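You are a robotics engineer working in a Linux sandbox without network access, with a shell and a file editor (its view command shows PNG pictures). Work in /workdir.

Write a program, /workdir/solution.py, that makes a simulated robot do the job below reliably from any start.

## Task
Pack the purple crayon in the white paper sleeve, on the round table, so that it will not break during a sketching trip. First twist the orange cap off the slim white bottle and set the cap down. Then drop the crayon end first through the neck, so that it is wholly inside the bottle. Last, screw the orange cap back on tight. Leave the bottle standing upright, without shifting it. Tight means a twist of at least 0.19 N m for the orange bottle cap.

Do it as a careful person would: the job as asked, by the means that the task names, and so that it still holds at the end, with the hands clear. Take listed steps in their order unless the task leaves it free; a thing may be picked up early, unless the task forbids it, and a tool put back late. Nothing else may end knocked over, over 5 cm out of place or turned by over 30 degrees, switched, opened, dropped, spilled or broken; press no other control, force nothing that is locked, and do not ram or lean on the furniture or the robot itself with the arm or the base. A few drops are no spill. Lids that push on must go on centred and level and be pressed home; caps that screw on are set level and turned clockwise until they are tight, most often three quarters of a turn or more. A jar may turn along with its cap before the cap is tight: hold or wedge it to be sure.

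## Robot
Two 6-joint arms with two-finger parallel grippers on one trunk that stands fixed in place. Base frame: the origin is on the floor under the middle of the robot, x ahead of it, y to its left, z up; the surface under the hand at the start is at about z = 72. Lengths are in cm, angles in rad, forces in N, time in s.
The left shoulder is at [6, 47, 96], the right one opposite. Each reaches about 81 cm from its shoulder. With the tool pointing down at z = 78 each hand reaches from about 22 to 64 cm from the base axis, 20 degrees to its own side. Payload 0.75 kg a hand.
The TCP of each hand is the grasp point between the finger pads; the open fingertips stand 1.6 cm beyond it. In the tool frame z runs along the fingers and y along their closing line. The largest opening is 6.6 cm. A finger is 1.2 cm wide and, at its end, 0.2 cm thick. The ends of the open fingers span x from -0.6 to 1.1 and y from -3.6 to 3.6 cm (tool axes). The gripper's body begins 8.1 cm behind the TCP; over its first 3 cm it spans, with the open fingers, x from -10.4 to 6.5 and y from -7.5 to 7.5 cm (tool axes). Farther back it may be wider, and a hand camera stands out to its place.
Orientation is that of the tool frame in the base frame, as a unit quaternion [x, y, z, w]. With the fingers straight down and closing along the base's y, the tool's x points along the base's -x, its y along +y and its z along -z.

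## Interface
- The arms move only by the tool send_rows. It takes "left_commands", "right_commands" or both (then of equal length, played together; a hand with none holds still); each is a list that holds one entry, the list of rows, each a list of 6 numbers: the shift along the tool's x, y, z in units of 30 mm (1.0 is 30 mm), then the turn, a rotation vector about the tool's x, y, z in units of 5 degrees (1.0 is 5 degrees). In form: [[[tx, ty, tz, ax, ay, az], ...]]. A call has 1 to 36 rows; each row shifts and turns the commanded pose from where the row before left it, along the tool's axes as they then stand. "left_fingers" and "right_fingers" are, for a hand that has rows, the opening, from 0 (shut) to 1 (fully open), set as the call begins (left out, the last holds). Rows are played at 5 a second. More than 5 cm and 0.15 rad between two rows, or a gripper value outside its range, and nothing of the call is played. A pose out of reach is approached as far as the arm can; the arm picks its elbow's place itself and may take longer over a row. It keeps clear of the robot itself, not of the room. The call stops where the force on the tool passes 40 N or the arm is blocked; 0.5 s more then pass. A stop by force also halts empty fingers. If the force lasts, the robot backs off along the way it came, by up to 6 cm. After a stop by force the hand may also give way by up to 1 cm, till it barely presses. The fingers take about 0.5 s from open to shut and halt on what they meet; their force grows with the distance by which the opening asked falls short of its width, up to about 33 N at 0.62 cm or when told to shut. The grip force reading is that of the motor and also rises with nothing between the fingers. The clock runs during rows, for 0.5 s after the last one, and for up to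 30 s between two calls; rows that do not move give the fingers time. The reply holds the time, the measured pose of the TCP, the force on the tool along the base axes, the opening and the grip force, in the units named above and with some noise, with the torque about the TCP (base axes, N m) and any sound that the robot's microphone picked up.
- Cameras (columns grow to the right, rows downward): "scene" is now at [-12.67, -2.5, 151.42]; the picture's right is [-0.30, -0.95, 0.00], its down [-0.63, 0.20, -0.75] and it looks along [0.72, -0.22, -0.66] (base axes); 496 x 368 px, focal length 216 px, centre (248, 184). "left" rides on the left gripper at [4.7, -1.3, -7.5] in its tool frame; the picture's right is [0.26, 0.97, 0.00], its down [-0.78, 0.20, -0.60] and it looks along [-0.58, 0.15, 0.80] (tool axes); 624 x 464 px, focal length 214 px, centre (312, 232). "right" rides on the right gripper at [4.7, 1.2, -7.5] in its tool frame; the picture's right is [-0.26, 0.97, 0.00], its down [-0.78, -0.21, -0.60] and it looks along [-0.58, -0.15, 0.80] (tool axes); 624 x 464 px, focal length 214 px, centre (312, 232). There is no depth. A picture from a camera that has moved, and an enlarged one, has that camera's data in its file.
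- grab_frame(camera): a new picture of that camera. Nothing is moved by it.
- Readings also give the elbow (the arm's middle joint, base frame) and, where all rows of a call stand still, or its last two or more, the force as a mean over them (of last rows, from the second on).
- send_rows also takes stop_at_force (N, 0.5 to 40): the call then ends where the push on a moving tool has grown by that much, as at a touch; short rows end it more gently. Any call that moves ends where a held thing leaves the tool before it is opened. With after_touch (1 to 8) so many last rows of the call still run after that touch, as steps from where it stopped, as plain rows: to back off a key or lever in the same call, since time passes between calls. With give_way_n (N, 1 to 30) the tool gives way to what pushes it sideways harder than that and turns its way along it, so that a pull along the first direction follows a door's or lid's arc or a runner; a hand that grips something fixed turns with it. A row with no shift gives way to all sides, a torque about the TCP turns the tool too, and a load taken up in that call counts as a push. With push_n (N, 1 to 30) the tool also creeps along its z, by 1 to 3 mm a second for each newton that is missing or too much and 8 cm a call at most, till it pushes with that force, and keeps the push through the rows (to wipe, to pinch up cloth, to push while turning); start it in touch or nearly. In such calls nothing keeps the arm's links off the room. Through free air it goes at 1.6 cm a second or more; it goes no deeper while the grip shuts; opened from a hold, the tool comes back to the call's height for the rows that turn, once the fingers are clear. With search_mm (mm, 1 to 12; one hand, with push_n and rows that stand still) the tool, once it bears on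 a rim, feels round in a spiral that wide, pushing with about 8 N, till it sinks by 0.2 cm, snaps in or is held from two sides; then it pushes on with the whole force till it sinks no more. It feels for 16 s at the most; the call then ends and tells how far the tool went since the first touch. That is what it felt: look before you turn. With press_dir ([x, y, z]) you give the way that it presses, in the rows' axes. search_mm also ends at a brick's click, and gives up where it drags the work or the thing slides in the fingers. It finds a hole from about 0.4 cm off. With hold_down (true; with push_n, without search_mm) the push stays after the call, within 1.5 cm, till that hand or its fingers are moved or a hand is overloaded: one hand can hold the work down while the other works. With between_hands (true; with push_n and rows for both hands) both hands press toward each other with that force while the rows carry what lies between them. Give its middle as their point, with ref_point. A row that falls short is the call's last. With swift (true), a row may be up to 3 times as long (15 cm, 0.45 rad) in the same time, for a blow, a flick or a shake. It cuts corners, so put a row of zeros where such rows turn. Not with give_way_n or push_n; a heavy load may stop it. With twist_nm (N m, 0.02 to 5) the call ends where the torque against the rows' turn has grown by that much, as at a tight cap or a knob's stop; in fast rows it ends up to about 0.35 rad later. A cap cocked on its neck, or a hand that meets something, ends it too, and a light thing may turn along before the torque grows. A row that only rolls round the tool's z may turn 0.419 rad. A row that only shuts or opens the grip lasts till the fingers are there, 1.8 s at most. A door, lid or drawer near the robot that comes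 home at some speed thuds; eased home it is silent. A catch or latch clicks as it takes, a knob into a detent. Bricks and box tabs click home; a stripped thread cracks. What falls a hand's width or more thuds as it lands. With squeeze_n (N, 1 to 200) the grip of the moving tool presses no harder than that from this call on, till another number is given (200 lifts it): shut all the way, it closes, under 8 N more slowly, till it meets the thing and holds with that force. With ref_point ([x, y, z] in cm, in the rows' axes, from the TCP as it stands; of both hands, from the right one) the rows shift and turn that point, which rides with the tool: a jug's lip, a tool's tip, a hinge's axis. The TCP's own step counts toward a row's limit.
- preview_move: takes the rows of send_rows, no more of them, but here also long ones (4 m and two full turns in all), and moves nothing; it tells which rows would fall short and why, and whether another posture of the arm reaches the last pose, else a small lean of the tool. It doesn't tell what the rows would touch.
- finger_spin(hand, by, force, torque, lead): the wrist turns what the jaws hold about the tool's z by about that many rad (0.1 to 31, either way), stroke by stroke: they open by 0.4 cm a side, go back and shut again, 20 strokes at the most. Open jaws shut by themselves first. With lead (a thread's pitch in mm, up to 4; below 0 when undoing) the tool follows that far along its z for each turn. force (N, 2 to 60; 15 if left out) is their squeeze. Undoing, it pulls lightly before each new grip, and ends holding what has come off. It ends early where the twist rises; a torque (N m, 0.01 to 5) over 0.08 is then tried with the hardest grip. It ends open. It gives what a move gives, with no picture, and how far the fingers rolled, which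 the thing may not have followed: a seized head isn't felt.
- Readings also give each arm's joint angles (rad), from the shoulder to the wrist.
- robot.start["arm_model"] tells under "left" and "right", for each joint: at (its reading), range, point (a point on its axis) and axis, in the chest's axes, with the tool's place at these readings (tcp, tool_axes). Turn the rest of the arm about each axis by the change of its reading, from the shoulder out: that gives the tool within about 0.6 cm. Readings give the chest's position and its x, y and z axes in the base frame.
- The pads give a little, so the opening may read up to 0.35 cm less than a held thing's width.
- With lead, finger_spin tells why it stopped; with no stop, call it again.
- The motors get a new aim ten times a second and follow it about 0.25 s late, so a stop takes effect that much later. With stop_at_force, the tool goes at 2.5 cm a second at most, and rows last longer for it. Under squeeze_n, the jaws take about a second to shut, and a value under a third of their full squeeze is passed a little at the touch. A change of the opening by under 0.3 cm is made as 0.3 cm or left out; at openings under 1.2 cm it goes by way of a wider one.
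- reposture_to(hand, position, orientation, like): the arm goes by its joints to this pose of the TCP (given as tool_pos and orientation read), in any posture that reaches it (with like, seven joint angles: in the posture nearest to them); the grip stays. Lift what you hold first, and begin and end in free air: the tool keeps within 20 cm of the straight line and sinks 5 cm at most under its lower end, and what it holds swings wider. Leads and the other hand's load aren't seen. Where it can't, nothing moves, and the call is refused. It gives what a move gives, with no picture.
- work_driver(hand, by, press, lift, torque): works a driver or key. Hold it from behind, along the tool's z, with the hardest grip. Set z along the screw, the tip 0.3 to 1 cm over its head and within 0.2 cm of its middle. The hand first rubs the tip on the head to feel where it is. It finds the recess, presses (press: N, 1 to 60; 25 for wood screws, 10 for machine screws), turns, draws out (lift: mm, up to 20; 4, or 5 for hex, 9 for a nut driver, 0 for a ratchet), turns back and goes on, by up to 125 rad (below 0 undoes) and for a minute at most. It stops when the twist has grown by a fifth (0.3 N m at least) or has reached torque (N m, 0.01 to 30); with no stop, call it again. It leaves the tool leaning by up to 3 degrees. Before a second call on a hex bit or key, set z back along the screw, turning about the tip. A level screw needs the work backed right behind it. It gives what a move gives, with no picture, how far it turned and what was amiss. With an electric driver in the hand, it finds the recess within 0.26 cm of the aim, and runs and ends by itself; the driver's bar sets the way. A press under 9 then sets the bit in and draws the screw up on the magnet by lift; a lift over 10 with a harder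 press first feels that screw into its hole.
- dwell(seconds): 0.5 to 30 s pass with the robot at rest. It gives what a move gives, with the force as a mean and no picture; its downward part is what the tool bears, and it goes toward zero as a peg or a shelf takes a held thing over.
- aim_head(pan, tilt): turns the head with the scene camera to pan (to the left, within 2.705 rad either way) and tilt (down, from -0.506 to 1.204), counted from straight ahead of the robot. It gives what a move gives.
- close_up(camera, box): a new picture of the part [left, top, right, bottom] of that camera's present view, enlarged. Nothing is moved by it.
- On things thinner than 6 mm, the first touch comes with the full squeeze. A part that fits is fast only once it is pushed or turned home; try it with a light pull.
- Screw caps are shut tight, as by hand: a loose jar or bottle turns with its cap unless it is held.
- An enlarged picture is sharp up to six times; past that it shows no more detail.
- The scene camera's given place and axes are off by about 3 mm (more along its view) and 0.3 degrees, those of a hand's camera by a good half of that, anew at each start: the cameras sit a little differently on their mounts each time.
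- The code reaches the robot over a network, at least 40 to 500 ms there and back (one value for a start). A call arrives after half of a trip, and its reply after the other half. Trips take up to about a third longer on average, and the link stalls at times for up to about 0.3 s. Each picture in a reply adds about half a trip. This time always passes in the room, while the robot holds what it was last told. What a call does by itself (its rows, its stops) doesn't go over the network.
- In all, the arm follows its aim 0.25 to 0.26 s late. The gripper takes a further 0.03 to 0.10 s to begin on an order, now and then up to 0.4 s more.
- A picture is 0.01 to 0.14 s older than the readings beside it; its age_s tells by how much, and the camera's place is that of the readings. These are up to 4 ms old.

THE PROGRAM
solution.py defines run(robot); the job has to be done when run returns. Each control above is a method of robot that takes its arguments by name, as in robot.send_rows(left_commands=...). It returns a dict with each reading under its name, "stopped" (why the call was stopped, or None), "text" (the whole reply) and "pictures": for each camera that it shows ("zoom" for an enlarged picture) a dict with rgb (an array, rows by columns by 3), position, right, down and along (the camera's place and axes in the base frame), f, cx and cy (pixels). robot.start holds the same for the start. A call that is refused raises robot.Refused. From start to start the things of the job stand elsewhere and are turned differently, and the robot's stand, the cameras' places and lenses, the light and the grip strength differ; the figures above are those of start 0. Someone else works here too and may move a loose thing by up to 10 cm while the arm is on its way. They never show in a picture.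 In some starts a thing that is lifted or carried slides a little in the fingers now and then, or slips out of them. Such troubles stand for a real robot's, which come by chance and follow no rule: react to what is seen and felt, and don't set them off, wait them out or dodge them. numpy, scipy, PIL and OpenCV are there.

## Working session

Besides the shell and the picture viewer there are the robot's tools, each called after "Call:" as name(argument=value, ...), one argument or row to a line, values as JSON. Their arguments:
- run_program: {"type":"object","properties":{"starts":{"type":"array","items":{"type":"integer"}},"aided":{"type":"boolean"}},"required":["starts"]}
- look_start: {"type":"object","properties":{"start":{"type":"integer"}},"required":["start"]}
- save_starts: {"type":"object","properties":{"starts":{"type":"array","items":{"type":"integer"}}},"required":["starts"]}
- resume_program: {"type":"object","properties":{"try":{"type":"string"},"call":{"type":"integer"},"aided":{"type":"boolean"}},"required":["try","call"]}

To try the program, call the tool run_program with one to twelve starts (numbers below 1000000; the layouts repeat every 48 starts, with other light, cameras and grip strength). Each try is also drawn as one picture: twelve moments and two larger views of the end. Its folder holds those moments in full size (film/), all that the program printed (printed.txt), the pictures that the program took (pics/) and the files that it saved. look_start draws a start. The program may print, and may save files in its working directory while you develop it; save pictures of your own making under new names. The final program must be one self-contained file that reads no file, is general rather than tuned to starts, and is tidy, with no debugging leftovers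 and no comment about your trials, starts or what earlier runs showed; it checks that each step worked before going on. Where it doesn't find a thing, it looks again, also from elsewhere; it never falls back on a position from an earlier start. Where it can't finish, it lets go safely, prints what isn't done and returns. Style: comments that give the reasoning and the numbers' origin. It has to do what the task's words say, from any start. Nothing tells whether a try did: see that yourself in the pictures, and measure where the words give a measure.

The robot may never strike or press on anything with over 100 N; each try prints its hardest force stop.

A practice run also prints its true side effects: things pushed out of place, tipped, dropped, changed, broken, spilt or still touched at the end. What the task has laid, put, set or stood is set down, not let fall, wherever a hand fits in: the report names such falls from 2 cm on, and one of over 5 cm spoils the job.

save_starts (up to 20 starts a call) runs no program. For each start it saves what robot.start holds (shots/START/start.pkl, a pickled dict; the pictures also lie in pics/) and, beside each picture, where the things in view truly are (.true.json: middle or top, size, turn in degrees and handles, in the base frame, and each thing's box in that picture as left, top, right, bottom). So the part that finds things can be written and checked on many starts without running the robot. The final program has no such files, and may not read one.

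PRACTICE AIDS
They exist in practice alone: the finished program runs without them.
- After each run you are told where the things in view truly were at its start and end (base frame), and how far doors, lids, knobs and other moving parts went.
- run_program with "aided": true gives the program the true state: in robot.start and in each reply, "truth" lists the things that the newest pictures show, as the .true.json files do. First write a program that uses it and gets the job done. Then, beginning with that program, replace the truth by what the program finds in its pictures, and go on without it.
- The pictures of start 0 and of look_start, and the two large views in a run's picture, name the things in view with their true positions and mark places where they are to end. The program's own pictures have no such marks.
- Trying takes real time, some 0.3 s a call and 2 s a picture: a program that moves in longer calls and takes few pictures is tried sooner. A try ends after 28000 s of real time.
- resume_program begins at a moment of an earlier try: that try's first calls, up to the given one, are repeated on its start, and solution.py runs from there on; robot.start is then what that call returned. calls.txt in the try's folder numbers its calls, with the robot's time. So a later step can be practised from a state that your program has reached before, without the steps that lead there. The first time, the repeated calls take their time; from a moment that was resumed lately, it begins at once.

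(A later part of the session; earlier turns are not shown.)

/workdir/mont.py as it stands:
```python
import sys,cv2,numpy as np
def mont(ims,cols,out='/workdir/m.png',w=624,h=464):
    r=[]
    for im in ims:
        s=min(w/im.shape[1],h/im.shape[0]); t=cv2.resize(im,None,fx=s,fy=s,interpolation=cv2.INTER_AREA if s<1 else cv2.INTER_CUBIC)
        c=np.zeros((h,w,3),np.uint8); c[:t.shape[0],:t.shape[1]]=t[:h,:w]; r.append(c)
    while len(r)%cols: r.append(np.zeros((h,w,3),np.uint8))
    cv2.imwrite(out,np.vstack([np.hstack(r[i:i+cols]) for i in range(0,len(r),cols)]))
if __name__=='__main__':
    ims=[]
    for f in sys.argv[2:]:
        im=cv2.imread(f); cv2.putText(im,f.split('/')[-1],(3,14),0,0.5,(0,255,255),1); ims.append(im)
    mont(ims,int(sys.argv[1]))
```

```bash
cd /workdir; head -c 29000 src/e_job.py
```

```text
Grasp = namedtuple("Grasp", "cost arm place axes hull tilt end skew")

STROKE = 2.8
PITCH = 0.3
CAP_GRIP = 1.9
ON_CAP = CAP_SEAT + CAP_GRIP
HOLD_HEIGHT, HOLD_PITCH = 9.3, 8


def spread(points, foot):
    """The least distance from these points to the bottle that stands there."""
    return np.hypot(np.maximum(norm(points[:, :2] - foot[:2], axis=1) - 1.55, 0),
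                    np.maximum(points[:, 2] - TABLE - 16, 0)).min()


def span(arm, places):
    return norm(places[..., :2] - arm.shoulder[:2], axis=-1)


class Job:
    def __init__(self, robot):
        self.link = Link(robot)
        self.scene = Scene(self.link)
        self.arms = [Arm(self.link, "left"), Arm(self.link, "right")]
        self.shape = CAPPED
        self.foot = self.home = None
        self.touched = False
        self.crayon = self.cap = self.spot = None
        self.packed = False

    # --- getting about

    def other(self, arm):
        return self.arms[arm is self.arms[0]]

    def clearance(self, arm, place, axes):
        """The hand's distance from the table, the bottle and the other hand."""
        points, other = arm.hull(place, axes), self.other(arm)
        return min(points[:, 2].min() - TABLE, np.inf if self.foot is None else spread(points, self.foot),
                   cdist(points[::2], other.hull(*other.pose)[::2]).min() - 1)

    def travel(self, arm, goal):
        """Swing to these joints, by way of raised and drawn-in poses where the hand would pass too near."""
        def raised(q, lift):
            place, axes = arm.forward(q)
            higher = arm.nearest(place + lift * (UP - 0.6 * arm.outward(place)), axes, q, 0.05)
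            return [higher] if lift and place[2] < TABLE + 30 and higher is not None else []

        def room(stops):
            return min(self.clearance(arm, *arm.forward(q)) for a, b in zip(stops, stops[1:]) for q in np.linspace(a, b, 25))

        start = arm.joints
        ways = [[start, *raised(start, first), *raised(goal, last), goal]
                for first, last in sorted(product((0, 6, 12, 18), repeat=2), key=sum)]
        needed = min(4, *[0.8 * self.clearance(arm, *arm.forward(q)) for q in (start, goal)])
        stops = next((way for way in ways if room(way) >= needed), None) or max(ways, key=room)
        if room(stops) < min(needed, 1.5):
            raise Trouble(f"the {arm.hand} arm has no free way")
        print('  travel', arm.hand, goal.round(2), 'stops', len(stops), round(room(stops), 1))  # dbg
        for q in stops[1:]:
            arm.swing(q)

    def go(self, arm, place, axes, like=None):
        q = arm.nearest(place, axes, arm.joints if like is None else like)
        if q is None:
            raise Trouble(f"the {arm.hand} arm cannot reach {np.round(place, 1)}")
        self.travel(arm, q)

    def park(self, arm):
        """Put down what the hand has, back away from it and go out of the head camera's sight."""
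        if arm.rest and arm.read("grip_width") > 0.3:
            if arm.load and spread(arm.hull(*arm.pose), self.foot) < 2:
                arm.line(arm.pose[0] + 5 * UP, step=0.7, free=False)
            self.set_down(arm)
        arm.rest, arm.load = None, []
        if arm.read("grip_width") < OPEN - 0.3:
            arm.open()
        place, axes = arm.pose
        if place[2] < TABLE + 20:
            arm.line(place + 8 * (UP if axes[2, 2] < -0.7 else -axes[:, 2]))
        side = np.array([24, np.sign(arm.shoulder[1]) * 38, 104])
        if norm(place - side) > 6:
            self.go(arm, side, arm.pitched(side, 90), HOME)

    def clear(self):
        upper, lower = sorted(self.arms, key=lambda arm: arm.pose[1][2, 2])   # the steeper hand is the upper one
        try:
            self.park(upper)
        finally:
            self.park(lower)

    def set_down(self, arm):
        place, axes = arm.rest
        if arm.pose[0][2] > place[2] + 5:
            self.go(arm, place + 5 * UP, axes)
        arm.line(place + UP, axes)
        arm.lower(place, axes)
        arm.line(arm.pose[0], free=False)
        arm.rest = None
        arm.open()

    # --- finding things

    def find_bottle(self):
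        """Find the bottle anew, with the cap or without; tell how far it is from where it was."""
        seen = None
        if self.foot is not None:
            view = self.scene.zoom([self.foot + 6 * UP])
            for shape in (CAPPED, UNCAPPED):
                seen = locate(view, shape, self.foot, 11 if shape is CAPPED else 3)
                if seen:
                    break
        if not seen:
            shape = self.shape
            seen = self.scene.find(shape, self.foot)
        if not seen:
            raise Trouble("the bottle is not to be seen standing on the table")
        moved = np.zeros(3) if self.foot is None else seen.base - self.foot
        if self.home is None:
            self.home = seen.base
        elif not self.touched and norm(moved) > 1:
            self.home = self.home + moved   # someone else has put it there, so there it belongs
        self.shape, self.foot, self.touched = shape, seen.base, False
        return norm(moved)

    def viewpoint(self, arm, target, back, side, height, roll, leeway=40):
        """Joints that aim the hand's camera at the target from that place, or by the leeway farther back."""
        out = arm.outward(target)
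        for back in np.arange(back, back + leeway, 1.5):
            eye = target - back * out + side * np.cross(UP, out) + height * UP
            axes = frame(target - eye, -out - UP) @ about_z(roll) @ about_y(0.3)
            place = eye - axes @ arm.lens[0]
            q = arm.nearest(place, axes, HOME, 0.1)
            if q is not None and arm.chain.slack(place, axes) > 3.5 and self.clearance(arm, place, axes) > 4:
                return q
        return None

    def sight(self, arm):
        """Let the arm learn from a look at the bottle."""
        new = len(arm.sightings) < 2
        view = arm.look(rings(self.foot, UP, [(0, 1.5), (16, 1.5)], 8), 0.16 if new else 0.08)
        seen = fit(view, *snap(view, self.foot, UP, self.shape, 0.16 if new else 0.1, hidden=arm.hides),
                   self.shape, hidden=arm.hides)
        miss = None  # dbg
        if seen and seen.share.min() > 0.4 and seen.share.mean() > 0.6:
            miss = arm.learn(view, seen, self.foot)
        print('  sight', arm.hand, seen and ((seen.base + 10 * seen.axis - self.foot - 10 * UP).round(2), np.degrees(seen.axis[:2]).round(1), seen.share.round(2)), miss and round(miss, 1), np.degrees(arm.errors[:6]).round(1), arm.errors[6:9].round(2))  # dbg

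    def calibrate(self, arm):
        """Look at the bottle from several sides till the arm's joint zeros are known."""
        for _ in range(3):
            if len(arm.sightings) >= 4:
                return
            for view in [(10, 0, 23, 0), (12, 10, 22, 0), (6, 0, 22, 1.5), (6, 0, 22, -1.5), (12, -10, 22, 0),
                         (20, 0, 15, 0)]:
                q = self.viewpoint(arm, self.foot + 8 * UP, *view)
                if q is not None:
                    self.travel(arm, q)
                    self.sight(arm)
            self.park(arm)
            if self.find_bottle() > 0.4:
                arm.sightings, arm.errors = [], np.zeros(12)
        if len(arm.sightings) < 4:
            raise Trouble(f"the {arm.hand} camera does not make out the bottle")

    def find(self, parts, last, name):
        """Find a thing on the table with the head's camera, else from above with those of the hands."""
        seen = self.scene.find(parts, last)
        behind = self.foot + 7 * unit((self.foot - self.scene.whole.eye) * [1, 1, 0])
        for arm, roll in product(sorted(self.arms, key=lambda arm: span(arm, behind)), (1.5, -1.5)):
            if seen:
                return seen
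            self.calibrate(arm)
            q = self.viewpoint(arm, behind, 5, 0, 35, roll)
            if q is not None:
                self.travel(arm, q)
                seen = locate(arm.look([behind], 0.5), parts, behind, 25, hidden=arm.hides)
                self.park(arm)
        if not seen:
            raise Trouble(f"the {name} is not to be seen")
        return seen

    # --- the bottle

    def hold(self, arm, pitch):
        """Take the bottle's body from the side."""
        self.calibrate(arm)
        for _ in range(3):
            place = self.foot + HOLD_HEIGHT * UP
            axes = arm.pitched(place, pitch)
            self.go(arm, place - 9 * axes[:, 2], axes, 0 * HOME)
            if self.find_bottle() < 0.8:
                break
        else:
            raise Trouble("the bottle does not stay in its place")
        arm.settle(place - 4 * axes[:, 2], axes, 0.3, 2)
        arm.line(place, axes, 1.0)
        arm.grip(30, 3.0)
        self.touched = True
        arm.nudge(-0.4 * UP)
        state(arm, 'hold'); tr(self.link, 1)  # dbg

    def carry(self, goal):
        """Move the bottle just clear of the table."""
        arm = min(self.arms, key=lambda arm: max(span(arm, self.foot), span(arm, goal)))

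        def bent(pitch):
            """How far the wrist keeps from straight, where it could not steer, and from its stop."""
            ends = [arm.nearest(p, arm.pitched(p, pitch), 0 * HOME, 0.15) for foot in (self.foot, goal)
                    for p in (foot + HOLD_HEIGHT * UP, foot + (HOLD_HEIGHT + 3) * UP - 8 * arm.outward(foot))]
            return min(-1 if q is None else min(-q[4], 0.6) for q in ends)

        pitch = max((25, 15, 35, 5, 45), key=bent)
        self.hold(arm, pitch)
        arm.rest = place, axes = arm.pose
        way = goal - self.foot
        for _ in range(3):
            arm.line(place + 1.5 * UP, step=0.7, free=False)
            place, axes = place + way, bend(arm.outward(place), arm.outward(place + way)) @ axes
            arm.line(place + 1.5 * UP, axes, 1.0, free=False)
            arm.check_grip(3.0)
            arm.rest, self.foot = (place, axes), goal
            arm.lower(place, axes)
            seen = self.scene.find_near(self.shape, goal, 3)
            state(arm, 'carried'); tr(self.link)  # dbg
            if not seen or norm(seen.base - goal) < (0.3 if goal is self.home else 1.0):
                break
            (place, axes), way = arm.pose, goal - seen.base
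        arm.line(arm.pose[0], free=False)
        arm.rest = None
        self.park(arm)
        self.find_bottle()

    def grasps(self, tilts=(30, 22, 14, 6), leans=(0, 5, -5, 10, -10), offsets=(1, 0, 2), skews=(0,)):
        """The ways in which a hand can take the crayon, the best first."""
        found, middle = [], self.crayon.base + self.crayon.axis * CRAYON_LENGTH / 2
        for arm, end, tilt, lean, offset, skew in product(self.arms, (1, -1), tilts, leans, offsets, skews):
            lead, a = about_z(np.radians(skew)) @ (end * self.crayon.axis), np.radians(tilt)
            axes = turn(lead * np.radians(lean)) @ frame(lead * np.sin(a) - UP * np.cos(a), lead)
            place = (middle - offset * end * self.crayon.axis
                     - (TIP + 0.6 * np.tan(a) - CRAYON_RADIUS / np.cos(a)) * axes[:, 2])
            low = arm.nearest(place, axes, HOME, 0.1)
            high = None if low is None else arm.nearest(place + 8 * UP, axes, low, 0.07)
            if high is not None and min(abs(low[4]), abs(high[4])) > 0.3 and np.abs(high - low).max() < 0.9 \
                    and arm.chain.slack(place - UP, axes) > 0.7:
                points = arm.hull(place, axes)
                cost = abs(lean) / 5 + abs(tilt - 24) / 16 + abs(offset - 1) / 2 + abs(skew) / 15 + (end < 0) / 3
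                found.append(Grasp(cost + self.scene.crowded(points) / 4, arm, place, axes, points, tilt, end, skew))
        return sorted(found, key=lambda grasp: grasp.cost)

    def draw_in(self):
        """Bring a crayon that lies far out nearer, by a grip that is too askew to pack it with."""
        for grasp in self.grasps((36,), (0, 9, -9, 18, -18), (2, 3), (0, 20, -20, 40, -40)):
            way = -7 * grasp.arm.outward(grasp.place)
            if min(spread(grasp.hull, self.foot), spread(grasp.hull + way, self.foot)) > 2.2:
                self.calibrate(grasp.arm)
                self.pick_crayon(grasp)
                grasp.arm.rest = grasp.arm.rest[0] + way, grasp.axes
                return self.park(grasp.arm)
        raise Trouble("the crayon lies out of reach")

    def roles(self, foot):
        """The nearer hand turns the cap, the other holds the bottle."""
        return sorted(self.arms, key=lambda arm: span(arm, foot))

    def workable(self, foot, grasps, spare):
        """Whether both hands reach a bottle there and one can get at the crayon, with that much (cm) to spare."""
        turner, holder = self.roles(foot)
        top = foot + (ON_CAP + 2.6) * UP
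        side = foot + HOLD_HEIGHT * UP + (0.3 + spare) * holder.outward(foot)
        return (turner.chain.slack(top, turner.pitched(top, 90)) > 1.5 + spare
                and holder.postures(side, holder.pitched(side, HOLD_PITCH))
                and (self.cap is None or norm(foot - self.cap) > 8 + 4 * spare
                     and spread(np.linspace(self.foot, foot, 20), self.cap) > min(3, spread(self.foot[None], self.cap) - 0.1))
                and (self.packed or any(spread(grasp.hull, foot) > 2.2 + spare for grasp in grasps)))

    def prepare(self):
        """Clear the hands, find the things and see that the bottle stands where it can be worked on."""
        self.clear()
        self.find_bottle()
        for _ in range(5):
            self.scene.survey()
            self.cap = self.find(LOOSE_CAP, self.cap, "cap").base if self.shape is UNCAPPED else None
            grasps = []
            if not self.packed:
                self.crayon = self.find(CRAYON, self.crayon and self.crayon.base, "crayon")
                grasps = self.grasps()
                if not grasps:
                    self.draw_in()
                    continue
            if not self.workable(self.foot, grasps, 0):
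                places = np.insert(self.foot[:2] + np.mgrid[-25:25, -25:25].reshape(2, -1).T, 2, TABLE, axis=1)
                far = norm(places - self.foot, axis=1)
                free = self.scene.room_at(places) > np.minimum(4, far - 3.5)
                goal = next((p for p in places[free][np.argsort(far[free])] if self.workable(p, grasps, 1.5)), None)
                if goal is None:
                    break
                self.carry(goal)
            elif all(len(arm.sightings) >= 4 for arm in self.arms):
                return grasps
            for arm in self.roles(self.foot):
                self.calibrate(arm)
        raise Trouble("the bottle is not where both hands reach it")

    # --- the cap

    def grip_cap(self, arm, roll):
        """Take the cap on the held bottle from above, with the wrist's axis on that of the bottle."""
        base = self.foot
        place = base + (ON_CAP + 5.5) * UP - 2.5 * arm.outward(base)
        self.go(arm, place, arm.over(place, UP, roll), HOME)
        for height, reach, within in ((ON_CAP + 1, 1.0, 0.4), (ON_CAP, 0.4, 0.15)):
            view = arm.look(rings(base, UP, [(0, 1.5), (16, 1.5)], 8))
            seen = fit(view, base, UP, CAPPED, reach, (0.7, 0.7, 0.015), arm.hides)
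            print('  see', seen and ((seen.base - base).round(2), np.degrees(seen.axis[:2]).round(1), seen.share.round(2)))  # dbg
            if not seen or seen.share[0] < 0.4:
                raise Trouble(f"the {arm.hand} camera does not find the cap on the bottle")
            axis = seen.axis
            base = seen.base + ON_CAP * (axis - UP)
            place = seen.base + height * axis
            arm.settle(place, arm.over(place, axis, roll), within)
        arm.grip(30, 3.1)
        state(arm, 'cap'); tr(self.link)  # dbg
        return axis

    def beside(self, points, holder=None):
        """How far these points are from the bottle, and from that hand once it holds the bottle."""
        if holder is None:
            return spread(points, self.foot)
        held = self.foot + HOLD_HEIGHT * UP
        return min(spread(points, self.foot), cdist(points, holder.hull(held, holder.pitched(held, HOLD_PITCH))).min() - 1)

    def cap_spot(self, turner, holder):
        """A pose in which the turner sets the cap on bare cloth, toward the table's middle."""
        places = np.insert(self.foot[:2] + np.mgrid[-24:25:1.5, -24:25:1.5].reshape(2, -1).T, 2, TABLE, axis=1)
        cost = 0.15 * norm(places - self.scene.centre, axis=1) + 0.1 * norm(places - self.foot, axis=1)
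        cost -= np.minimum(self.scene.room_at(places), 7) + 10 * (span(turner, places) < 54)
        if not self.packed:
            middle = self.crayon.base + self.crayon.axis * CRAYON_LENGTH / 2
            cost -= 0.5 * np.minimum(norm(places - middle, axis=1), 18)
        for place in places[np.argsort(cost)] + CAP_GRIP * UP:
            if 30 < span(turner, place) < 54 and norm(place - self.foot) > 12:
                axes = turner.over(place, UP, -STROKE)
                points = turner.hull(place, axes)
                if self.beside(points, holder) > 5 and self.scene.crowded(points) < 4:
                    self.cap = self.spot = place - CAP_GRIP * UP
                    return place, axes
        raise Trouble("there is no bare place for the cap")

    def regrip(self, arm, roll):
        """Let go of the cap, turn the wrist to this angle and take the cap again."""
        arm.open(4.5)
        arm.roll(roll - arm.joints[5], 0.4)
        arm.grip(30, 3.1)

    def uncap(self):
        self.prepare()
        if self.shape is UNCAPPED:
            return
        turner, holder = self.roles(self.foot)
        spot = self.cap_spot(turner, holder)
        self.hold(holder, HOLD_PITCH)
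        axis = self.grip_cap(turner, STROKE)
        turner.nudge(-axis)
        for _ in range(3):
            turner.roll(-0.2, 0.07)
        turner.nudge(axis)
        state(turner, 'broke'); tr(self.link, 1)  # dbg
        turner.roll(0.6 - 2 * STROKE, 0.25, rise=0.8 * PITCH)
        self.regrip(turner, 0)
        turner.roll(-STROKE, 0.25, rise=0.4 * PITCH)
        state(turner, 'undone'); tr(self.link, 1)  # dbg
        place, axes = turner.pose
        turner.line(place + 1.2 * axis, axes, 0.4, free=False)
        state(turner, 'lifted'); state(holder); tr(self.link, 1)  # dbg
        turner.rest, turner.load = spot, [np.array([0, 0, CAP_GRIP])]
        turner.line(place + 2.6 * axis, axes, 0.7, free=False)
        turner.line(place + 6 * axis - 3 * turner.outward(place), axes, free=False)
        turner.check_grip(3.1)
        self.set_down(turner)
        self.clear()
        self.find_bottle()
        tr(self.link)  # dbg
        if self.shape is not UNCAPPED:
            raise Trouble("the cap is still on the bottle")

    def pick_cap(self, arm, roll):
        base = self.cap
        self.go(arm, base + 8 * UP, arm.over(base + 8 * UP, UP, roll), HOME)
        for height in (3.0, CAP_GRIP):
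            seen = locate(arm.look([base], 0.35), LOOSE_CAP, base, 3, 0.4, arm.hides)
            if not seen or norm(seen.base - self.cap) > 2:
                raise Trouble("the cap is not where it was")
            base = seen.base
            arm.settle(base + height * UP, arm.over(base + height * UP, UP, roll), 0.15 if height < 3 else 0.4)
        arm.grip(30, 3.1)
        state(arm, 'cap picked'); tr(self.link, 1)  # dbg
        arm.rest = place, axes = arm.pose
        arm.load = [axes.T @ (base - place)]
        arm.line(place + 6 * UP, free=False)

    def fetch_cap(self, turner, holder):
        """Hold the bottle and pick up the cap; where it has come to lie badly for that, move it first."""
        def hull(roll):
            places = self.cap + np.outer([CAP_GRIP, CAP_GRIP + 6], UP)
            return np.vstack([turner.hull(place, turner.over(place, UP, roll)) for place in places])

        if self.spot is None or norm(self.cap - self.spot) > 2.5 or self.beside(hull(-STROKE), holder) < 2.5:
            self.pick_cap(turner, max(np.linspace(-STROKE, STROKE, 15), key=lambda roll:
                                      min(self.beside(hull(roll)), 5) - self.scene.crowded(hull(roll)) / 8))
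            turner.rest = self.cap_spot(turner, holder)
            self.park(turner)
        self.hold(holder, HOLD_PITCH)
        self.pick_cap(turner, -STROKE)

    def seat_cap(self, arm):
        """Set the held cap over the neck, with the hand's camera on both."""
        place = self.foot + (RIM + 3.5 + CAP_GRIP) * UP - 2 * arm.outward(self.foot)
        self.go(arm, place, arm.over(place, UP, -STROKE))
        base, axis, misses = self.foot, UP, 0

        def hidden(view, points):
            sight = points[:, None] + np.linspace(0, 1, 120)[:, None] * (view.eye - points)[:, None] - cap.base
            height = sight @ cap.axis
            inside = (np.abs(height - 1.2) < 1.3) & (np.sum(sight ** 2, -1) - height ** 2 < 1.65 ** 2)
            return inside.any(1) | arm.hides(view, points)

        for _ in range(12):
            arm.check_grip(3.1)
            place, axes = arm.pose
            rim = place + axes @ arm.load[0]
            view = arm.look(np.vstack([rings(base, axis, [(0, 1.5)], 8), rings(rim, UP, CAP, 8)]))
            cap = fit(view, rim, -axes[:, 2], LOOSE_CAP, 0.6, (0.3, 0.3, 0.02 + 0.02 * misses), arm.hides)
            body = cap and fit(view, base, axis, UNCAPPED, 0.6, (0.5, 0.2, 0.03), hidden)
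            if not body or cap.share[0] < 0.4 or body.share[0] < 0.4:
                raise Trouble("the camera does not show cap and bottle")
            arm.load, (base, axis) = [axes.T @ (cap.base - place)], body[:2]
            height = (cap.base - base) @ axis
            # after a miss, try a little nearer to the shoulder or farther off, where the camera judges worst
            aim = base + (-0.08, -0.2, 0.08, -0.08)[misses] * arm.outward(base)
            off = cap.base - aim - height * axis
            print('  seat', misses, arm.load[0].round(2), np.degrees((axes.T @ cap.axis)[:2]).round(1), 'off', off.round(2), round(height, 2), base.round(2), np.degrees(axis[:2]).round(1), cap.share.round(2), body.share.round(2)); tr(self.link)  # dbg
            axes = arm.over(base + (RIM + CAP_GRIP) * axis, axis, -STROKE)
            start = aim - axes @ arm.load[0]
            if norm(off) > 0.15 or height > RIM + 1.2:
                arm.settle(start + (RIM + 0.6) * axis, axes, 0.12, 2, 1.0)
                continue
            for height in (RIM - 0.3, RIM - 0.8, CAP_SEAT + 0.2, CAP_SEAT - 0.3):
                if arm.sink(start + height * axis, axes):
                    break
            sunk = (arm.pose[0] - start) @ axis
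            state(arm, 'seated %.2f' % sunk); tr(self.link, 1)  # dbg
            if sunk < RIM - 0.9:
                arm.rest, arm.load = None, []
                return self.regrip(arm, -STROKE)   # let go, so that the cap lies level on its thread
            arm.line(start + (RIM + 0.6) * axis, axes, 0.7, free=False)
            misses += 1
            if misses == 4:
                break
        raise Trouble("the cap does not go over the neck")

    def tighten(self, arm):
        """Turn the cap clockwise; tell after how many rad it was tight, or None if it never was."""
        turned, twists = 0.0, [0.0]
        while twists[-1] < 0.38 and np.sum(np.array(twists) > 0.28) < 5:
            if turned > 12:
                return None
            if arm.joints[5] > STROKE - 0.2:
                self.regrip(arm, -STROKE)
            step = 0.3 if twists[-1] < 0.15 else 0.08
            arm.roll(step, 0.1, rise=-step * PITCH / 2 / np.pi)
            turned += step
            twists.append(arm.read("moment")[2])
            print('   turn %.2f twist %.2f z %.2f' % (turned, twists[-1], arm.pose[0][2]), arm.read('contact_force'))  # dbg
        tr(self.link, 1)  # dbg
        arm.roll(-0.05, 0.1)
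        return turned

    def recap(self):
        self.prepare()
        turner, holder = self.roles(self.foot)
        fresh = self.shape is UNCAPPED
        if fresh:
            self.fetch_cap(turner, holder)
            self.seat_cap(turner)
        else:
            self.hold(holder, HOLD_PITCH)
            self.grip_cap(turner, -STROKE)
        turned = self.tighten(turner)
        if turned is None or fresh and turned < 3.3:
            self.uncap()
            raise Trouble("the cap has not run down its thread")
        self.clear()
        self.find_bottle()
        tr(self.link)  # dbg
        if self.shape is not CAPPED:
            raise Trouble("the cap is not on the bottle")

    def put_back(self):
        self.clear()
        self.find_bottle()
        if norm(self.foot - self.home) > 0.6:
            self.carry(self.home)
        tr(self.link)  # dbg
        if norm(self.foot - self.home) > 0.6:
            raise Trouble("the bottle is not yet in its place")

    # --- the crayon

    def pick_crayon(self, grasp):
        arm, crayon, place, axes = grasp.arm, self.crayon, grasp.place, grasp.axes
        self.go(arm, place + 8 * UP, axes, HOME)
        for height in (3.0, 1.0):
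            middle = crayon.base + crayon.axis * CRAYON_LENGTH / 2
            view = arm.look([crayon.base, crayon.base + crayon.axis * CRAYON_LENGTH], 0.15)
            seen = locate(view, CRAYON, middle, 6, 0.4, arm.hides)
            if not seen or norm(seen.base - crayon.base) > 2 or angle(seen.axis, crayon.axis) > 8:
                raise Trouble("the crayon is not where it was")
            spin = bend(crayon.axis, seen.axis)
            crayon, place, axes = seen, seen.base + spin @ (place - crayon.base), spin @ axes
            if height == 1.0:
                arm.open(2.4 + 2 * np.tan(np.radians(abs(grasp.skew))))
            arm.settle(place + height * UP, axes, 0.3)
        arm.lower(place, axes)
        arm.grip(10, 2 * CRAYON_RADIUS)
        state(arm, 'crayon'); tr(self.link, 1)  # dbg
        arm.rest = place, axes = arm.pose
        arm.load = [axes.T @ (crayon.base + s * crayon.axis - place) * [1, 0, 1] for s in (0, CRAYON_LENGTH)]
        arm.line(place + 8 * UP, step=1.0, free=False)

    def watch(self, watcher, arm):
        """Measure from the bottle's mouth how the crayon hangs over it, and give its ends."""
        arm.check_grip(2 * CRAYON_RADIUS)
        place, axes = arm.pose
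        ends, mouth = place + arm.load @ axes.T, self.foot + RIM * UP

        def hands(view, points):
            return arm.hides(view, points) | watcher.hides(view, points)

        def see(view):
            bottle = fit(view, self.foot, UP, UNCAPPED, 0.8, (0.3, 0.3, 0.015), hands)
            shift = bottle and mouth - bottle.base - RIM * bottle.axis
            print('  watch', bottle and (shift.round(2), bottle.share.round(2)))  # dbg
            if not bottle or bottle.share.mean() < 0.4 or norm(shift) > 1.5:
                return None
            view.eye = view.eye + shift   # now the picture shows the mouth where it is taken to be
            return locate_held(view, ends, place, lambda view, points: hands(view, points) | (points[:, 2] < mouth[2] + 0.3))

        side = watcher.look([*ends, mouth - 6 * UP], 0.1)
        ends = see(side)
        if ends is None:
            raise Trouble("the crayon is not to be seen over the bottle")
        ends = side.meet(ends, place + axes @ np.mean(arm.load, 0), axes[:, 1])
        head = self.scene.zoom([*ends, self.foot])
        line = see(head)
        if line is not None:
            ends = side.meet(ends, head.eye, np.cross(*(line - head.eye)))
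        print('  in hand', np.round(arm.load, 2).tolist(), '->', ((ends - place) @ axes).round(2).tolist(), 'mid', (ends.mean(0) - mouth).round(2), 'across', axes[:, 1].round(2)); tr(self.link)  # dbg
        arm.load = list((ends - place) @ axes)
        return ends

    def upright(self, arm, grasp, yaw, goal):
        """The tool's pose that has the crayon hang straight down with its lower end at the goal."""
        upper, lower = arm.load[::grasp.end]
        axes = about_z(np.radians(yaw)) @ arm.pitched(goal, grasp.tilt)
        axes = bend(axes @ (lower - upper), -UP) @ axes
        return goal - axes @ lower, axes

    def pack(self):
        self.clear()
        self.find_bottle()
        if not self.scene.find(CRAYON, self.crayon.base) and self.look_in():
            self.packed = True   # it slipped from the fingers, but into the neck
            return
        grasps = [grasp for grasp in self.prepare() if spread(grasp.hull, self.foot) > 2.2]
        grasp = min(grasps, key=lambda grasp: grasp.cost - 0.5 * min(spread(grasp.hull, self.foot), 5))
        arm = grasp.arm
        print('grasp', arm.hand, grasp.cost, grasp.tilt, grasp.end, spread(grasp.hull, self.foot))  # dbg
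        self.pick_crayon(grasp)
        mouth, watcher = self.foot + RIM * UP, self.other(arm)

        def steers(yaw):
            poses = [self.upright(arm, grasp, yaw, mouth + height * UP) for height in (4, -3)]
        
```

```bash
cd /workdir; tail -c +28000 src/e_job.py; cat dev/harness.py dev/full.py; cat dev/sum.sh dev/brief.sh dev/show.py
```

```text
per, lower = arm.load[::grasp.end]
        axes = about_z(np.radians(yaw)) @ arm.pitched(goal, grasp.tilt)
        axes = bend(axes @ (lower - upper), -UP) @ axes
        return goal - axes @ lower, axes

    def pack(self):
        self.clear()
        self.find_bottle()
        if not self.scene.find(CRAYON, self.crayon.base) and self.look_in():
            self.packed = True   # it slipped from the fingers, but into the neck
            return
        grasps = [grasp for grasp in self.prepare() if spread(grasp.hull, self.foot) > 2.2]
        grasp = min(grasps, key=lambda grasp: grasp.cost - 0.5 * min(spread(grasp.hull, self.foot), 5))
        arm = grasp.arm
        print('grasp', arm.hand, grasp.cost, grasp.tilt, grasp.end, spread(grasp.hull, self.foot))  # dbg
        self.pick_crayon(grasp)
        mouth, watcher = self.foot + RIM * UP, self.other(arm)

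        def steers(yaw):
            poses = [self.upright(arm, grasp, yaw, mouth + height * UP) for height in (4, -3)]
            joints = [arm.nearest(*pose, 0 * HOME, 0.1) for pose in poses]
            return min(-1 if q is None else min(abs(q[4]), 0.35, q[2] - 0.3) for q in joints)

        yaw = max((0, 15, -15, 25, -25), key=steers)
        self.go(arm, *self.upright(arm, grasp, yaw, mouth + 4 * UP), 0 * HOME)
        places = (self.viewpoint(watcher, mouth + 3 * UP, back, 0, height, 0)
                  for back, height in ((20, 14), (16, 18), (12, 22), (8, 26)))
        q = next((q for q in places if q is not None), None)
        if q is None:
            raise Trouble(f"the {watcher.hand} camera has no place to look from")
        self.travel(watcher, q)
        self.watch(watcher, arm)
        for _ in range(6):
            arm.settle(*self.upright(arm, grasp, yaw, mouth + 1.2 * UP))
            upper, lower = self.watch(watcher, arm)[::grasp.end]
            if norm((lower - mouth)[:2]) > 0.25:
                continue
            self.touched = True
            arm.line(*self.upright(arm, grasp, yaw, mouth - UP), 0.5, free=False)
            upper, lower = self.watch(watcher, arm)[::grasp.end]
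            if lower[2] < mouth[2] - 0.5 and norm((lower - mouth)[:2]) < 0.9:
                break
            arm.line(arm.pose[0] + 2.5 * UP, step=0.7, free=False)
        else:
            raise Trouble("the crayon does not go into the neck")
        depth = np.clip((arm.pose[0] - lower)[2] - TIP - 1.2, 1, 3)
        arm.line(*self.upright(arm, grasp, yaw, mouth - depth * UP), 0.7, free=False)
        state(arm, 'inserted'); tr(self.link, 1)  # dbg
        arm.rest = None
        arm.open(3)
        self.packed = True
        self.clear()
        self.find_bottle()
        if not self.look_in() and self.scene.find(CRAYON):
            self.packed = False
            raise Trouble("the crayon has fallen beside the bottle")

    def look_in(self):
        """Look straight down the neck; with the camera on the far side, the arm need not stretch."""
        arm, mouth = self.roles(self.foot)[0], self.foot + RIM * UP
        for roll in (2.6, -2.6, 1.5):
            q = self.viewpoint(arm, mouth, 0, 0, 16, roll, 1)
            if q is not None:
                self.travel(arm, q)
                arm.settle(*arm.forward(q), 0.3, 2)
                view = arm.look([mouth], 0.05)
                self.park(arm)
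                return crayon_inside(view, self.foot)
        return False


def attempt(step, tries=5):
    for _ in range(tries):
        try:
            step()
            return True
        except Exception as trouble:
            import traceback; isinstance(trouble, Trouble) or print('CRASH', traceback.format_exc())  # dbg
            print(f"{step.__name__}: {trouble}")
    return False


def run(robot):
    job = Job(robot)
    left = [(job.uncap, "take the cap off"), (job.pack, "drop the crayon in"), (job.recap, "screw the cap on tight")]
    while left and attempt(left[0][0]):
        print('== done', left[0][1])  # dbg
        left.pop(0)
    if job.home is not None and not attempt(job.put_back):
        left.append((job.put_back, "leave the bottle standing in its place"))
    if not attempt(job.clear):
        left.append((job.clear, "take the hands away"))
    print("Not done: " + "; ".join(name for _, name in left) if left else "The crayon is packed and the cap is tight.")


import pickle as _pk, time as _tm
np.set_printoptions(suppress=True, precision=2, linewidth=200)
class Rec:
    def __init__(s, robot):
        s._r = robot; s.start = robot.start; s.Refused = robot.Refused; s.log = [('start','',{},dict(robot.start))]; s.notes = []
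    def __getattr__(s, name):
        f = getattr(s._r, name)
        def g(**k):
            r = f(**k)
            s.log.append((name, '', k, {a: (b if a != 'pictures' else {c: dict(d) for c, d in b.items()}) for a, b in r.items()}))
            extra = [l for l in r['text'].split('\n') if not l.startswith(('left_', 'right_', 'chest', 'head', 'time', 'stops so')) and 'joints allow' not in l and 'of its own' not in l and name!='grab_frame']
            if extra or r.get('stopped'): print('  #%d %s' % (len(s.log) - 1, name), r.get('stopped'), extra)
            return r
        return g
    def save(s):
        _pk.dump(s.log, open('log.pkl', 'wb')); _pk.dump(s.notes, open('notes.pkl', 'wb'))
def _note(s, *a): s.robot.notes.append((len(s.robot.log) - 1,) + a)
Link.note = _note
def truth(r): return {x['name']: x for x in r['truth']}
def state(arm, tag=''):
    print('#%d' % (len(arm.link.robot.log) - 1), tag, arm.hand, 't', arm.link.now['time_s'], 'pos', arm.pose[0], 'F', arm.read('contact_force'), 'M', arm.read('moment'), 'w', arm.read('grip_width'), arm.read('grip_force'), 'q', arm.read('joint angles'))
def restore(robot, run, n):
    log = _pk.load(open('/workdir/runs/%s/log.pkl' % run, 'rb'))[:n + 1]
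    now = robot.start; robot.start = log[0][3]; robot.log = log
    link = Link(robot); arms = {h: Arm(link, h) for h in ('left', 'right')}
    for name, _, k, r in log[1:]:
        link.now.update({a: b for a, b in r.items() if b is not None})
        if name == 'reposture_to': arms[k['hand']].aim = np.array(k['position']), Rotation.from_quat(k['orientation']).as_matrix()
        if name == 'send_rows':
            for h, a in arms.items():
                for row in k.get(h + '_commands', [[]])[0]:
                    p, R = a.aim; a.aim = p + R @ np.array(row[:3]) * 3, R @ turn(np.radians(np.array(row[3:]) * 5))
    link.now.update({a: b for a, b in now.items() if b is not None})
    return link, arms['left'], arms['right']
def tr(link, fresh=0):
    if 'truth' not in link.now: return
    if fresh: link('grab_frame', camera='scene')
    T = truth(link.now)
    print('   truth', [(k[:6], T[k]['centre'], T[k]['yaw'], T[k]['tilt']) for k in ('empty varnish bottle', 'orange bottle cap', 'crayon') if k in T])
import builtins as _bi
_dbg = open('dbg.txt', 'w') if __name__ != 'builtins' else None
def print(*a, **k):
    _bi.print(*[str(x).replace('array', '').replace('np.float64', '') for x in a], **k, file=_dbg, flush=True)

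_run = run
def run(robot):
    robot=Rec(robot)
    try: _run(robot)
    finally: robot.save()
#!/bin/sh
# troubles, sounds, inside scores, seat and tighten summary of runs
for r in runs/$1*; do echo "== $r: $(tail -1 $r/dbg.txt | cut -c1-100)"; grep -E "^[a-z_]+: |CRASH|heard|stopped|inside|seated" $r/dbg.txt | cut -c1-${2:-60}; grep "   turn" $r/dbg.txt | tail -6 | awk '{printf "%s:%s ", $2,$4} END {print ""}'; done
#!/bin/sh
grep -v "locate\|  sight\|travel\|  settle\|   turn\|  lower" runs/$1/dbg.txt | cut -c1-${2:-200}
"""show.py run cols call call ... : pictures of those calls"""
import sys; sys.path.insert(0,'/workdir/dev')
from vis import *
ims=[];cache={}
for a in sys.argv[2:]:
    if '_' in a: run=a; log=pickle.load(open(f'/workdir/runs/{run}/log.pkl','rb')); continue
    for c,p in log[int(a)][3]['pictures'].items():
        im=np.ascontiguousarray(p['rgb'][:,:,::-1]); cv2.putText(im,f'{run} {a}',(3,14),0,0.5,(0,255,255),1); ims.append(im)
mont(ims,int(sys.argv[1]),w=468,h=348)
```

```bash
cd /workdir; ls runs | tail -30; cat dev/rerun.py; grep -n -i -E "watch|in hand|held|sink|grasp" runs/029*start16/printed.txt | tail -80 | cut -c1-220
```

```text
024_start9
025_start0
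025_start9
026_start11
026_start12
026_start14
026_start15
026_start16
026_start18
026_start2
026_start21
026_start22
026_start5
026_start7
026_start9
027_start10
027_start13
027_start14
027_start16
027_start17
027_start19
027_start20
027_start23
027_start24
027_start25
027_start4
027_start8
028_start16
029_start14
029_start16
"""Run the present source against a logged try (replies come back in order)."""
import sys; sys.path.insert(0,'/workdir/dev')
from vis import *
class End(BaseException): pass
class Fake:
    class Refused(Exception): pass
    def __init__(s,run):
        s.all=pickle.load(open(f'/workdir/runs/{run}/log.pkl','rb')); s.start=s.all[0][3]; s.log=s.all[:1]; s.notes=[]
    def __getattr__(s,name):
        def g(**k):
            if len(s.log)>=len(s.all): raise End('log ends')
            e=s.all[len(s.log)]
            if e[0]!=name:
                if name=='reposture_to': raise s.Refused('x')
                raise End(f'diverges at {len(s.log)}: {name} vs {e[0]}')
            if name=='reposture_to' and np.abs(np.subtract(k['like'],e[2]['like'])).max()>0.08: raise s.Refused('y')
            s.log.append(e); return e[3]
        return g
def program(quiet=True):
    src=''.join(open(f'/workdir/src/{n}.py').read() for n in 'a_head b_vision c_arm d_room e_job'.split())
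    h=open('/workdir/dev/harness.py').read(); h=h[:h.index('import builtins')]
    g={}; exec(compile(src+h,'src','exec'),g)
    if quiet: g['print']=lambda *a,**k: None
    return g
def rerun(run,g):
    rb=Fake(run)
    try: g['run'](rb)
    except End as e: return str(e), rb
    return 'finished', rb
```

```bash
cd /workdir; grep -n -E "watch|in hand|held|sink|^grasp|truth|inserted|inside" runs/029_start16/dbg.txt | sed -n '10,75p' | cut -c1-230; echo; grep -n -E "watch|in hand|held|sink|^grasp|truth|inserted|inside" runs/029_start14/dbg.txt | sed -n '10,45p' | cut -c1-230; cat dev/vis.py | head -40
```

```text
66:    sink [0.24 0.17 0.57] [-4.5, -1.7, 8.8]
71:   truth [('empty ', [39.0, -18.0, 79.5], 37.0, 0), ('orange', [45.5, -31.2, 73.2], 138.0, 0), ('crayon', [40.4, 5.2, 72.4], -135.0, 0)]
80:grasp left 0.45833334 22 -1 10.463336390780684
86:    sink [ 0.06 -0.12  0.14] [-3.0, 7.0, 0.4]
87:    sink [ 0.11 -0.19  0.36] [7.0, -11.8, 1.2]
88:    sink [ 0.11 -0.2   0.76] [-6.1, 9.8, 4.7]
90:   truth [('empty ', [39.0, -18.0, 79.5], 37.0, 0), ('crayon', [40.5, 5.1, 72.5], -135.0, 13)]
93:  watch (([ 0.06,  0.13, -0.13]), ([1.  , 0.92]))
94:    held [-0.75 -0.36  0.03] [0.89 0.57 1.  ]
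95:  watch None
96:  in hand [[5.47, -0.0, 3.14], [-3.06, -0.0, -0.3]] -> [[5.98, 0.0, 3.46], [-2.68, -0.0, 0.44]] mid [ 0.01 -0.26  9.01] across [ 0.63  0.78 -0.01]
97:   truth [('empty ', [39.0, -18.0, 79.5], 37.0, 0), ('orange', [45.5, -31.2, 73.2], 138.0, 0), ('crayon', [38.6, -18.7, 96.4], -22.0, 87)]
99:  watch (([ 0.08,  0.15, -0.13]), ([1.  , 0.69]))
100:    held [-0.3  0.   0. ] [0.86 0.94 1.  ]
101:  watch None
102:  in hand [[5.98, 0.0, 3.46], [-2.68, -0.0, 0.44]] -> [[6.1, -0.0, 3.41], [-2.66, -0.0, 0.39]] mid [-0.09 -0.03  5.72] across [ 0.62  0.78 -0.01]
103:   truth [('empty ', [39.0, -18.0, 79.5], 37.0, 0), ('orange', [45.5, -31.2, 73.2], 138.0, 0), ('crayon', [38.6, -18.4, 93.1], 8.0, 89)]
104:  watch (([ 0.03,  0.19, -0.13]), ([1.  , 0.77]))
105:    held [-0.3   0.12  0.  ] [0.85 0.98 0.  ]
106:  watch None
107:  in hand [[6.1, -0.0, 3.41], [-2.66, -0.0, 0.39]] -> [[6.2, -0.0, 3.36], [-2.54, -0.0, 0.37]] mid [-0.04 -0.04  4.13] across [ 0.62  0.78 -0.  ]
108:   truth [('empty ', [39.1, -18.0, 79.5], 37.0, 0), ('orange', [45.5, -31.2, 73.2], 138.0, 0), ('crayon', [38.7, -18.4, 91.6], 60.0, 90)]
110:  watch (([ 0.06,  0.17, -0.14]), ([1.  , 0.74]))
111:    held [-0.15  0.    0.  ] [0.95 0.94 0.89]
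112:  watch None
113:  in hand [[6.2, -0.0, 3.36], [-2.54, -0.0, 0.37]] -> [[6.13, -0.0, 3.45], [-2.63, -0.0, 0.41]] mid [-0.   -0.09  5.8 ] across [ 0.62  0.78 -0.  ]
114:   truth [('empty ', [39.0, -18.0, 79.5], 37.0, 0), ('orange', [45.5, -31.2, 73.2], 138.0, 0), ('crayon', [38.6, -18.5, 93.2], 14.0, 90)]
115:  watch (([ 0.05,  0.27, -0.13]), ([1.  , 0.68]))
116:    held [-0.15  0.12  0.03] [0.95 1.   0.  ]
117:  watch None
118:  in hand [[6.13, -0.0, 3.45], [-2.63, -0.0, 0.41]] -> [[6.12, -0.0, 3.32], [-2.63, -0.0, 0.31]] mid [-0.11 -0.13  4.24] across [ 0.62  0.78 -0.01]
119:   truth [('empty ', [39.0, -18.1, 79.5], 37.0, 0), ('orange', [45.5, -31.2, 73.2], 138.0, 0), ('crayon', [38.6, -18.5, 91.6], 54.0, 90)]
121:  watch (([ 0.06,  0.18, -0.14]), ([1.  , 0.97]))
122:    held [-0.3  0.   0. ] [0.95 0.95 0.89]
123:  watch None
124:  in hand [[6.12, -0.0, 3.32], [-2.63, -0.0, 0.31]] -> [[6.11, -0.0, 3.43], [-2.58, -0.0, 0.43]] mid [ 0.08 -0.1   5.72] across [ 0.62  0.79 -0.  ]
125:   truth [('empty ', [39.1, -18.0, 79.5], 37.0, 0), ('orange', [45.5, -31.2, 73.2], 138.0, 0), ('crayon', [38.7, -18.5, 93.2], 34.0, 90)]
126:  watch (([-0.02,  0.25, -0.14]), ([1.  , 0.66]))
127:    held [-0.15  0.12  0.03] [0.95 0.98 0.  ]
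128:  watch None
129:  in hand [[6.11, -0.0, 3.43], [-2.58, -0.0, 0.43]] -> [[6.14, -0.0, 3.28], [-2.61, -0.0, 0.29]] mid [-0.18 -0.08  4.24] across [ 0.63  0.78 -0.01]
130:   truth [('empty ', [39.1, -18.1, 79.5], 37.0, 0), ('orange', [45.5, -31.2, 73.2], 138.0, 0), ('crayon', [38.6, -18.5, 91.6], 71.0, 90)]
132:  watch (([ 0.05,  0.17, -0.14]), ([1.  , 0.72]))
133:    held [-0.3  -0.12  0.  ] [0.86 0.96 0.89]
134:  watch None
135:  in hand [[6.14, -0.0, 3.28], [-2.61, -0.0, 0.29]] -> [[6.11, 0.0, 3.41], [-2.64, 0.0, 0.37]] mid [-0.04 -0.01  5.79] across [ 0.62  0.78 -0.  ]
136:   truth [('empty ', [39.1, -18.0, 79.5], 37.0, 0), ('orange', [45.5, -31.2, 73.2], 138.0, 0), ('crayon', [38.6, -18.4, 93.2], 8.0, 90)]
137:  watch (([ 0.02,  0.23, -0.16]), ([1.  , 0.66]))
138:    held [-0.3   0.12  0.  ] [0.95 1.   0.  ]
139:  watch None
140:  in hand [[6.11, 0.0, 3.41], [-2.64, 0.0, 0.37]] -> [[6.15, 0.0, 3.34], [-2.6, -0.0, 0.33]] mid [-0.1  -0.04  4.22] across [ 0.62  0.78 -0.  ]
141:   truth [('empty ', [39.1, -18.0, 79.5], 37.0, 0), ('orange', [45.5, -31.2, 73.2], 138.0, 0), ('crayon', [38.6, -18.5, 91.6], 38.0, 90)]
143:  watch (([ 0.05,  0.18, -0.12]), ([1., 1.]))
144:    held [-0.15  0.    0.  ] [0.95 0.94 0.78]
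145:  watch None
146:  in hand [[6.15, 0.0, 3.34], [-2.6, -0.0, 0.33]] -> [[6.12, 0.0, 3.4], [-2.59, -0.0, 0.41]] mid [-0.   -0.1   5.84] across [ 0.62  0.78 -0.  ]
147:   truth [('empty ', [39.1, -18.0, 79.5], 37.0, 0), ('orange', [45.5, -31.2, 73.2], 138.0, 0), ('crayon', [38.7, -18.5, 93.3], 12.0, 90)]
148:  watch (([ 0.02,  0.22, -0.15]), ([1.  , 0.69]))
149:    held [-0.3   0.12  0.  ] [0.95 0.98 0.  ]
150:  watch None
151:  in hand [[6.12, 0.0, 3.4], [-2.59, -0.0, 0.41]] -> [[6.19, 0.0, 3.34], [-2.56, 0.0, 0.35]] mid [-0.11 -0.06  4.17] across [ 0.63  0.78 -0.  ]
152:   truth [('empty ', [39.1, -18.0, 79.5], 37.0, 0), ('orange', [45.5, -31.2, 73.2], 138.0, 0), ('crayon', [38.6, -18.5, 91.6], 66.0, 90)]
154:  watch (([ 0.05,  0.18, -0.13]), ([1.  , 0.82]))
155:    held [-0.15  0.    0.  ] [0.89 0.92 0.89]
156:  watch None
157:  in hand [[6.19, 0.0, 3.34], [-2.56, 0.0, 0.35]] -> [[6.1, -0.0, 3.39], [-2.6, -0.0, 0.39]] mid [ 0.02 -0.08  5.87] across [0.62 0.78 0.  ]

65:   truth [('empty ', [37.0, -18.1, 79.5], -164.0, 1), ('orange', [37.0, -18.1, 87.8], -46.0, 1), ('crayon', [42.9, -9.3, 72.4], -17.0, 0)]
67:    sink [ 0.   -0.05  0.22] [7.1, 2.6, 1.7]
68:    sink [ 0.04 -0.05  0.61] [-6.1, -2.0, 10.0]
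73:   truth [('empty ', [36.9, -18.3, 79.5], -164.0, 0), ('orange', [43.0, -31.6, 73.2], -67.0, 0), ('crayon', [42.9, -9.3, 72.4], -17.0, 0)]
82:grasp right 0.9583333 22 -1 3.303588927764495
88:    sink [0.19 0.12 0.27] [4.2, 3.1, 1.0]
89:    sink [0.19 0.13 0.53] [-0.2, 0.1, 1.9]
90:    sink [0.22 0.16 0.91] [14.7, 8.8, 8.5]
92:   truth [('empty ', [36.9, -18.3, 79.5], -164.0, 0), ('orange', [43.0, -31.6, 73.2], -67.0, 0), ('crayon', [42.9, -9.3, 72.4], -17.0, 7)]
96:  watch (([-0.05, -0.05, -0.24]), ([1.  , 0.87]))
97:    held [-0.15 -0.12 -0.03] [1.   1.   0.38]
98:  watch (([ 0.14, -0.03,  0.02]), ([0.98, 0.79]))
99:    held [-0.15 -0.12  0.  ] [1.  1.  0.5]
100:  in hand [[4.64, -0.0, 2.95], [-3.9, -0.0, -0.46]] -> [[5.07, -0.15, 2.74], [-3.69, -0.19, -0.32]] mid [-0.17 -0.44  8.41] across [-0.67  0.75  0.  ]
101:   truth [('empty ', [36.9, -18.3, 79.5], -164.0, 0), ('orange', [43.0, -31.6, 73.2], -67.0, 0), ('crayon', [36.7, -18.7, 95.6], 33.0, 88)]
103:  watch (([-0.02, -0.09, -0.24]), ([1.  , 0.74]))
104:    held [0. 0. 0.] [0.91 0.98 0.75]
105:  watch (([ 0.12, -0.03,  0.01]), ([0.98, 0.88]))
106:    held [-0.45  0.    0.  ] [1.   1.   0.83]
107:  in hand [[5.07, -0.15, 2.74], [-3.69, -0.19, -0.32]] -> [[4.78, -0.19, 2.6], [-3.82, -0.22, -0.4]] mid [ 0.   -0.01  6.03] across [-0.67  0.75 -0.  ]
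108:   truth [('empty ', [36.9, -18.3, 79.5], -164.0, 0), ('orange', [43.0, -31.6, 73.2], -67.0, 0), ('crayon', [36.9, -18.3, 93.1], -29.0, 90)]
109:  watch (([-0.01, -0.11, -0.26]), ([1.  , 0.72]))
110:    held [-0.3   0.12  0.06] [1.   0.91 0.  ]
111:  watch (([ 0.11, -0.02,  0.01]), ([1.  , 0.47]))
112:    held [-0.15  0.24  0.06] [1.   0.44 0.  ]
113:  in hand [[4.78, -0.19, 2.6], [-3.82, -0.22, -0.4]] -> [[4.21, 0.45, 2.57], [-3.8, -0.31, -0.43]] mid [-0.13  0.19  3.66] across [-0.67  0.74 -0.  ]
114:   truth [('empty ', [36.9, -18.3, 79.5], -164.0, 0), ('orange', [43.0, -31.6, 73.2], -67.0, 0), ('crayon', [36.8, -18.3, 90.5], 28.0, 90)]
115:#137 inserted right t 178.4 pos [ 37.31 -19.14  89.56] F [-1.5, -1.6, -2.6] M [-0.09, 0.13, -0.04] w 0.72 8.6 q [0.752, 0.168, 0.0, 2.587, 0.093, -0.803, -0.159]
116:   truth [('empty ', [36.9, -18.5, 79.5], -164.0, 2), ('orange', [43.0, -31.6, 73.2], -67.0, 0), ('crayon', [37.0, -18.7, 88.9], 110.0, 87)]
125:    inside [0.67 0.71 0.73 0.71 0.71]
135:   truth [('empty ', [36.9, -18.3, 79.5], -165.0, 1), ('orange', [43.0, -31.6, 73.2], -67.0, 0), ('crayon', [36.6, -17.6, 77.0], 31.0, 89)]
143:   truth [('empty ', [36.9, -18.4, 79.6], -165.0, 1), ('orange', [43.0, -31.7, 73.4], -67.0, 2), ('crayon', [36.6, -17.7, 77.1], 42.0, 89)]
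146:   truth [('empty ', [36.9, -18.4, 79.6], -165.0, 1), ('orange', [35.2, -20.2, 92.3], -47.0, 3), ('crayon', [36.6, -17.7, 77.1], 44.0, 89)]
150:   truth [('empty ', [36.9, -18.4, 79.6], -165.0, 1), ('orange', [37.0, -18.5, 88.9], -47.0, 3), ('crayon', [36.6, -17.7, 77.1], 44.0, 89)]
151:    sink [0.05 0.   0.02] [3.2, 3.3, 0.9]
152:    sink [0.05 0.02 0.01] [6.6, 5.9, 0.7]
import sys,pickle,numpy as np,cv2
sys.path.insert(0,'/workdir')
from mont import mont
np.set_printoptions(suppress=True,precision=3,linewidth=200)
def load(*names):
    g={}
    exec(compile(''.join(open(f'/workdir/src/{n}.py').read() for n in names),'src','exec'),g); return g
def draw(view,r,txt=''):
    im=np.ascontiguousarray(view.rgb[:,:,::-1].astype(np.uint8))
    if r is not None:
        uv,n,off,w,good=r.dbg[:5]
        for u,nn,o,ww,g in zip(uv,n,off,w,good):
            cv2.circle(im,tuple(((u+(nn*o if g else 0))*16).astype(int)),16,(0,255,0) if g else (0,0,255),-1,cv2.LINE_AA,4)
    cv2.putText(im,txt,(3,14),0,0.5,(0,255,255),1)
    return im
def pics(run):
    return [(tag,c,p,r) for name,tag,k,r in pickle.load(open(f'/workdir/runs/{run}/log.pkl','rb')) for c,p in r.get('pictures',{}).items()]

class R0:
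    Refused=RuntimeError
def replay(run,g):
    log=pickle.load(open(f'/workdir/runs/{run}/log.pkl','rb'))
    rb=R0(); rb.start=log[0][3]; link=g['Link'](rb); arms={h:g['Arm'](link,h) for h in ('left','right')}
    def it():
        for i,(name,_,k,r) in enumerate(log[1:],1):
            link.now.update({a:c for a,c in r.items() if c is not None})
            yield i,name,k,r
    return link,arms,{t['name']:t for t in rb.start.get('truth',[])},it()
```

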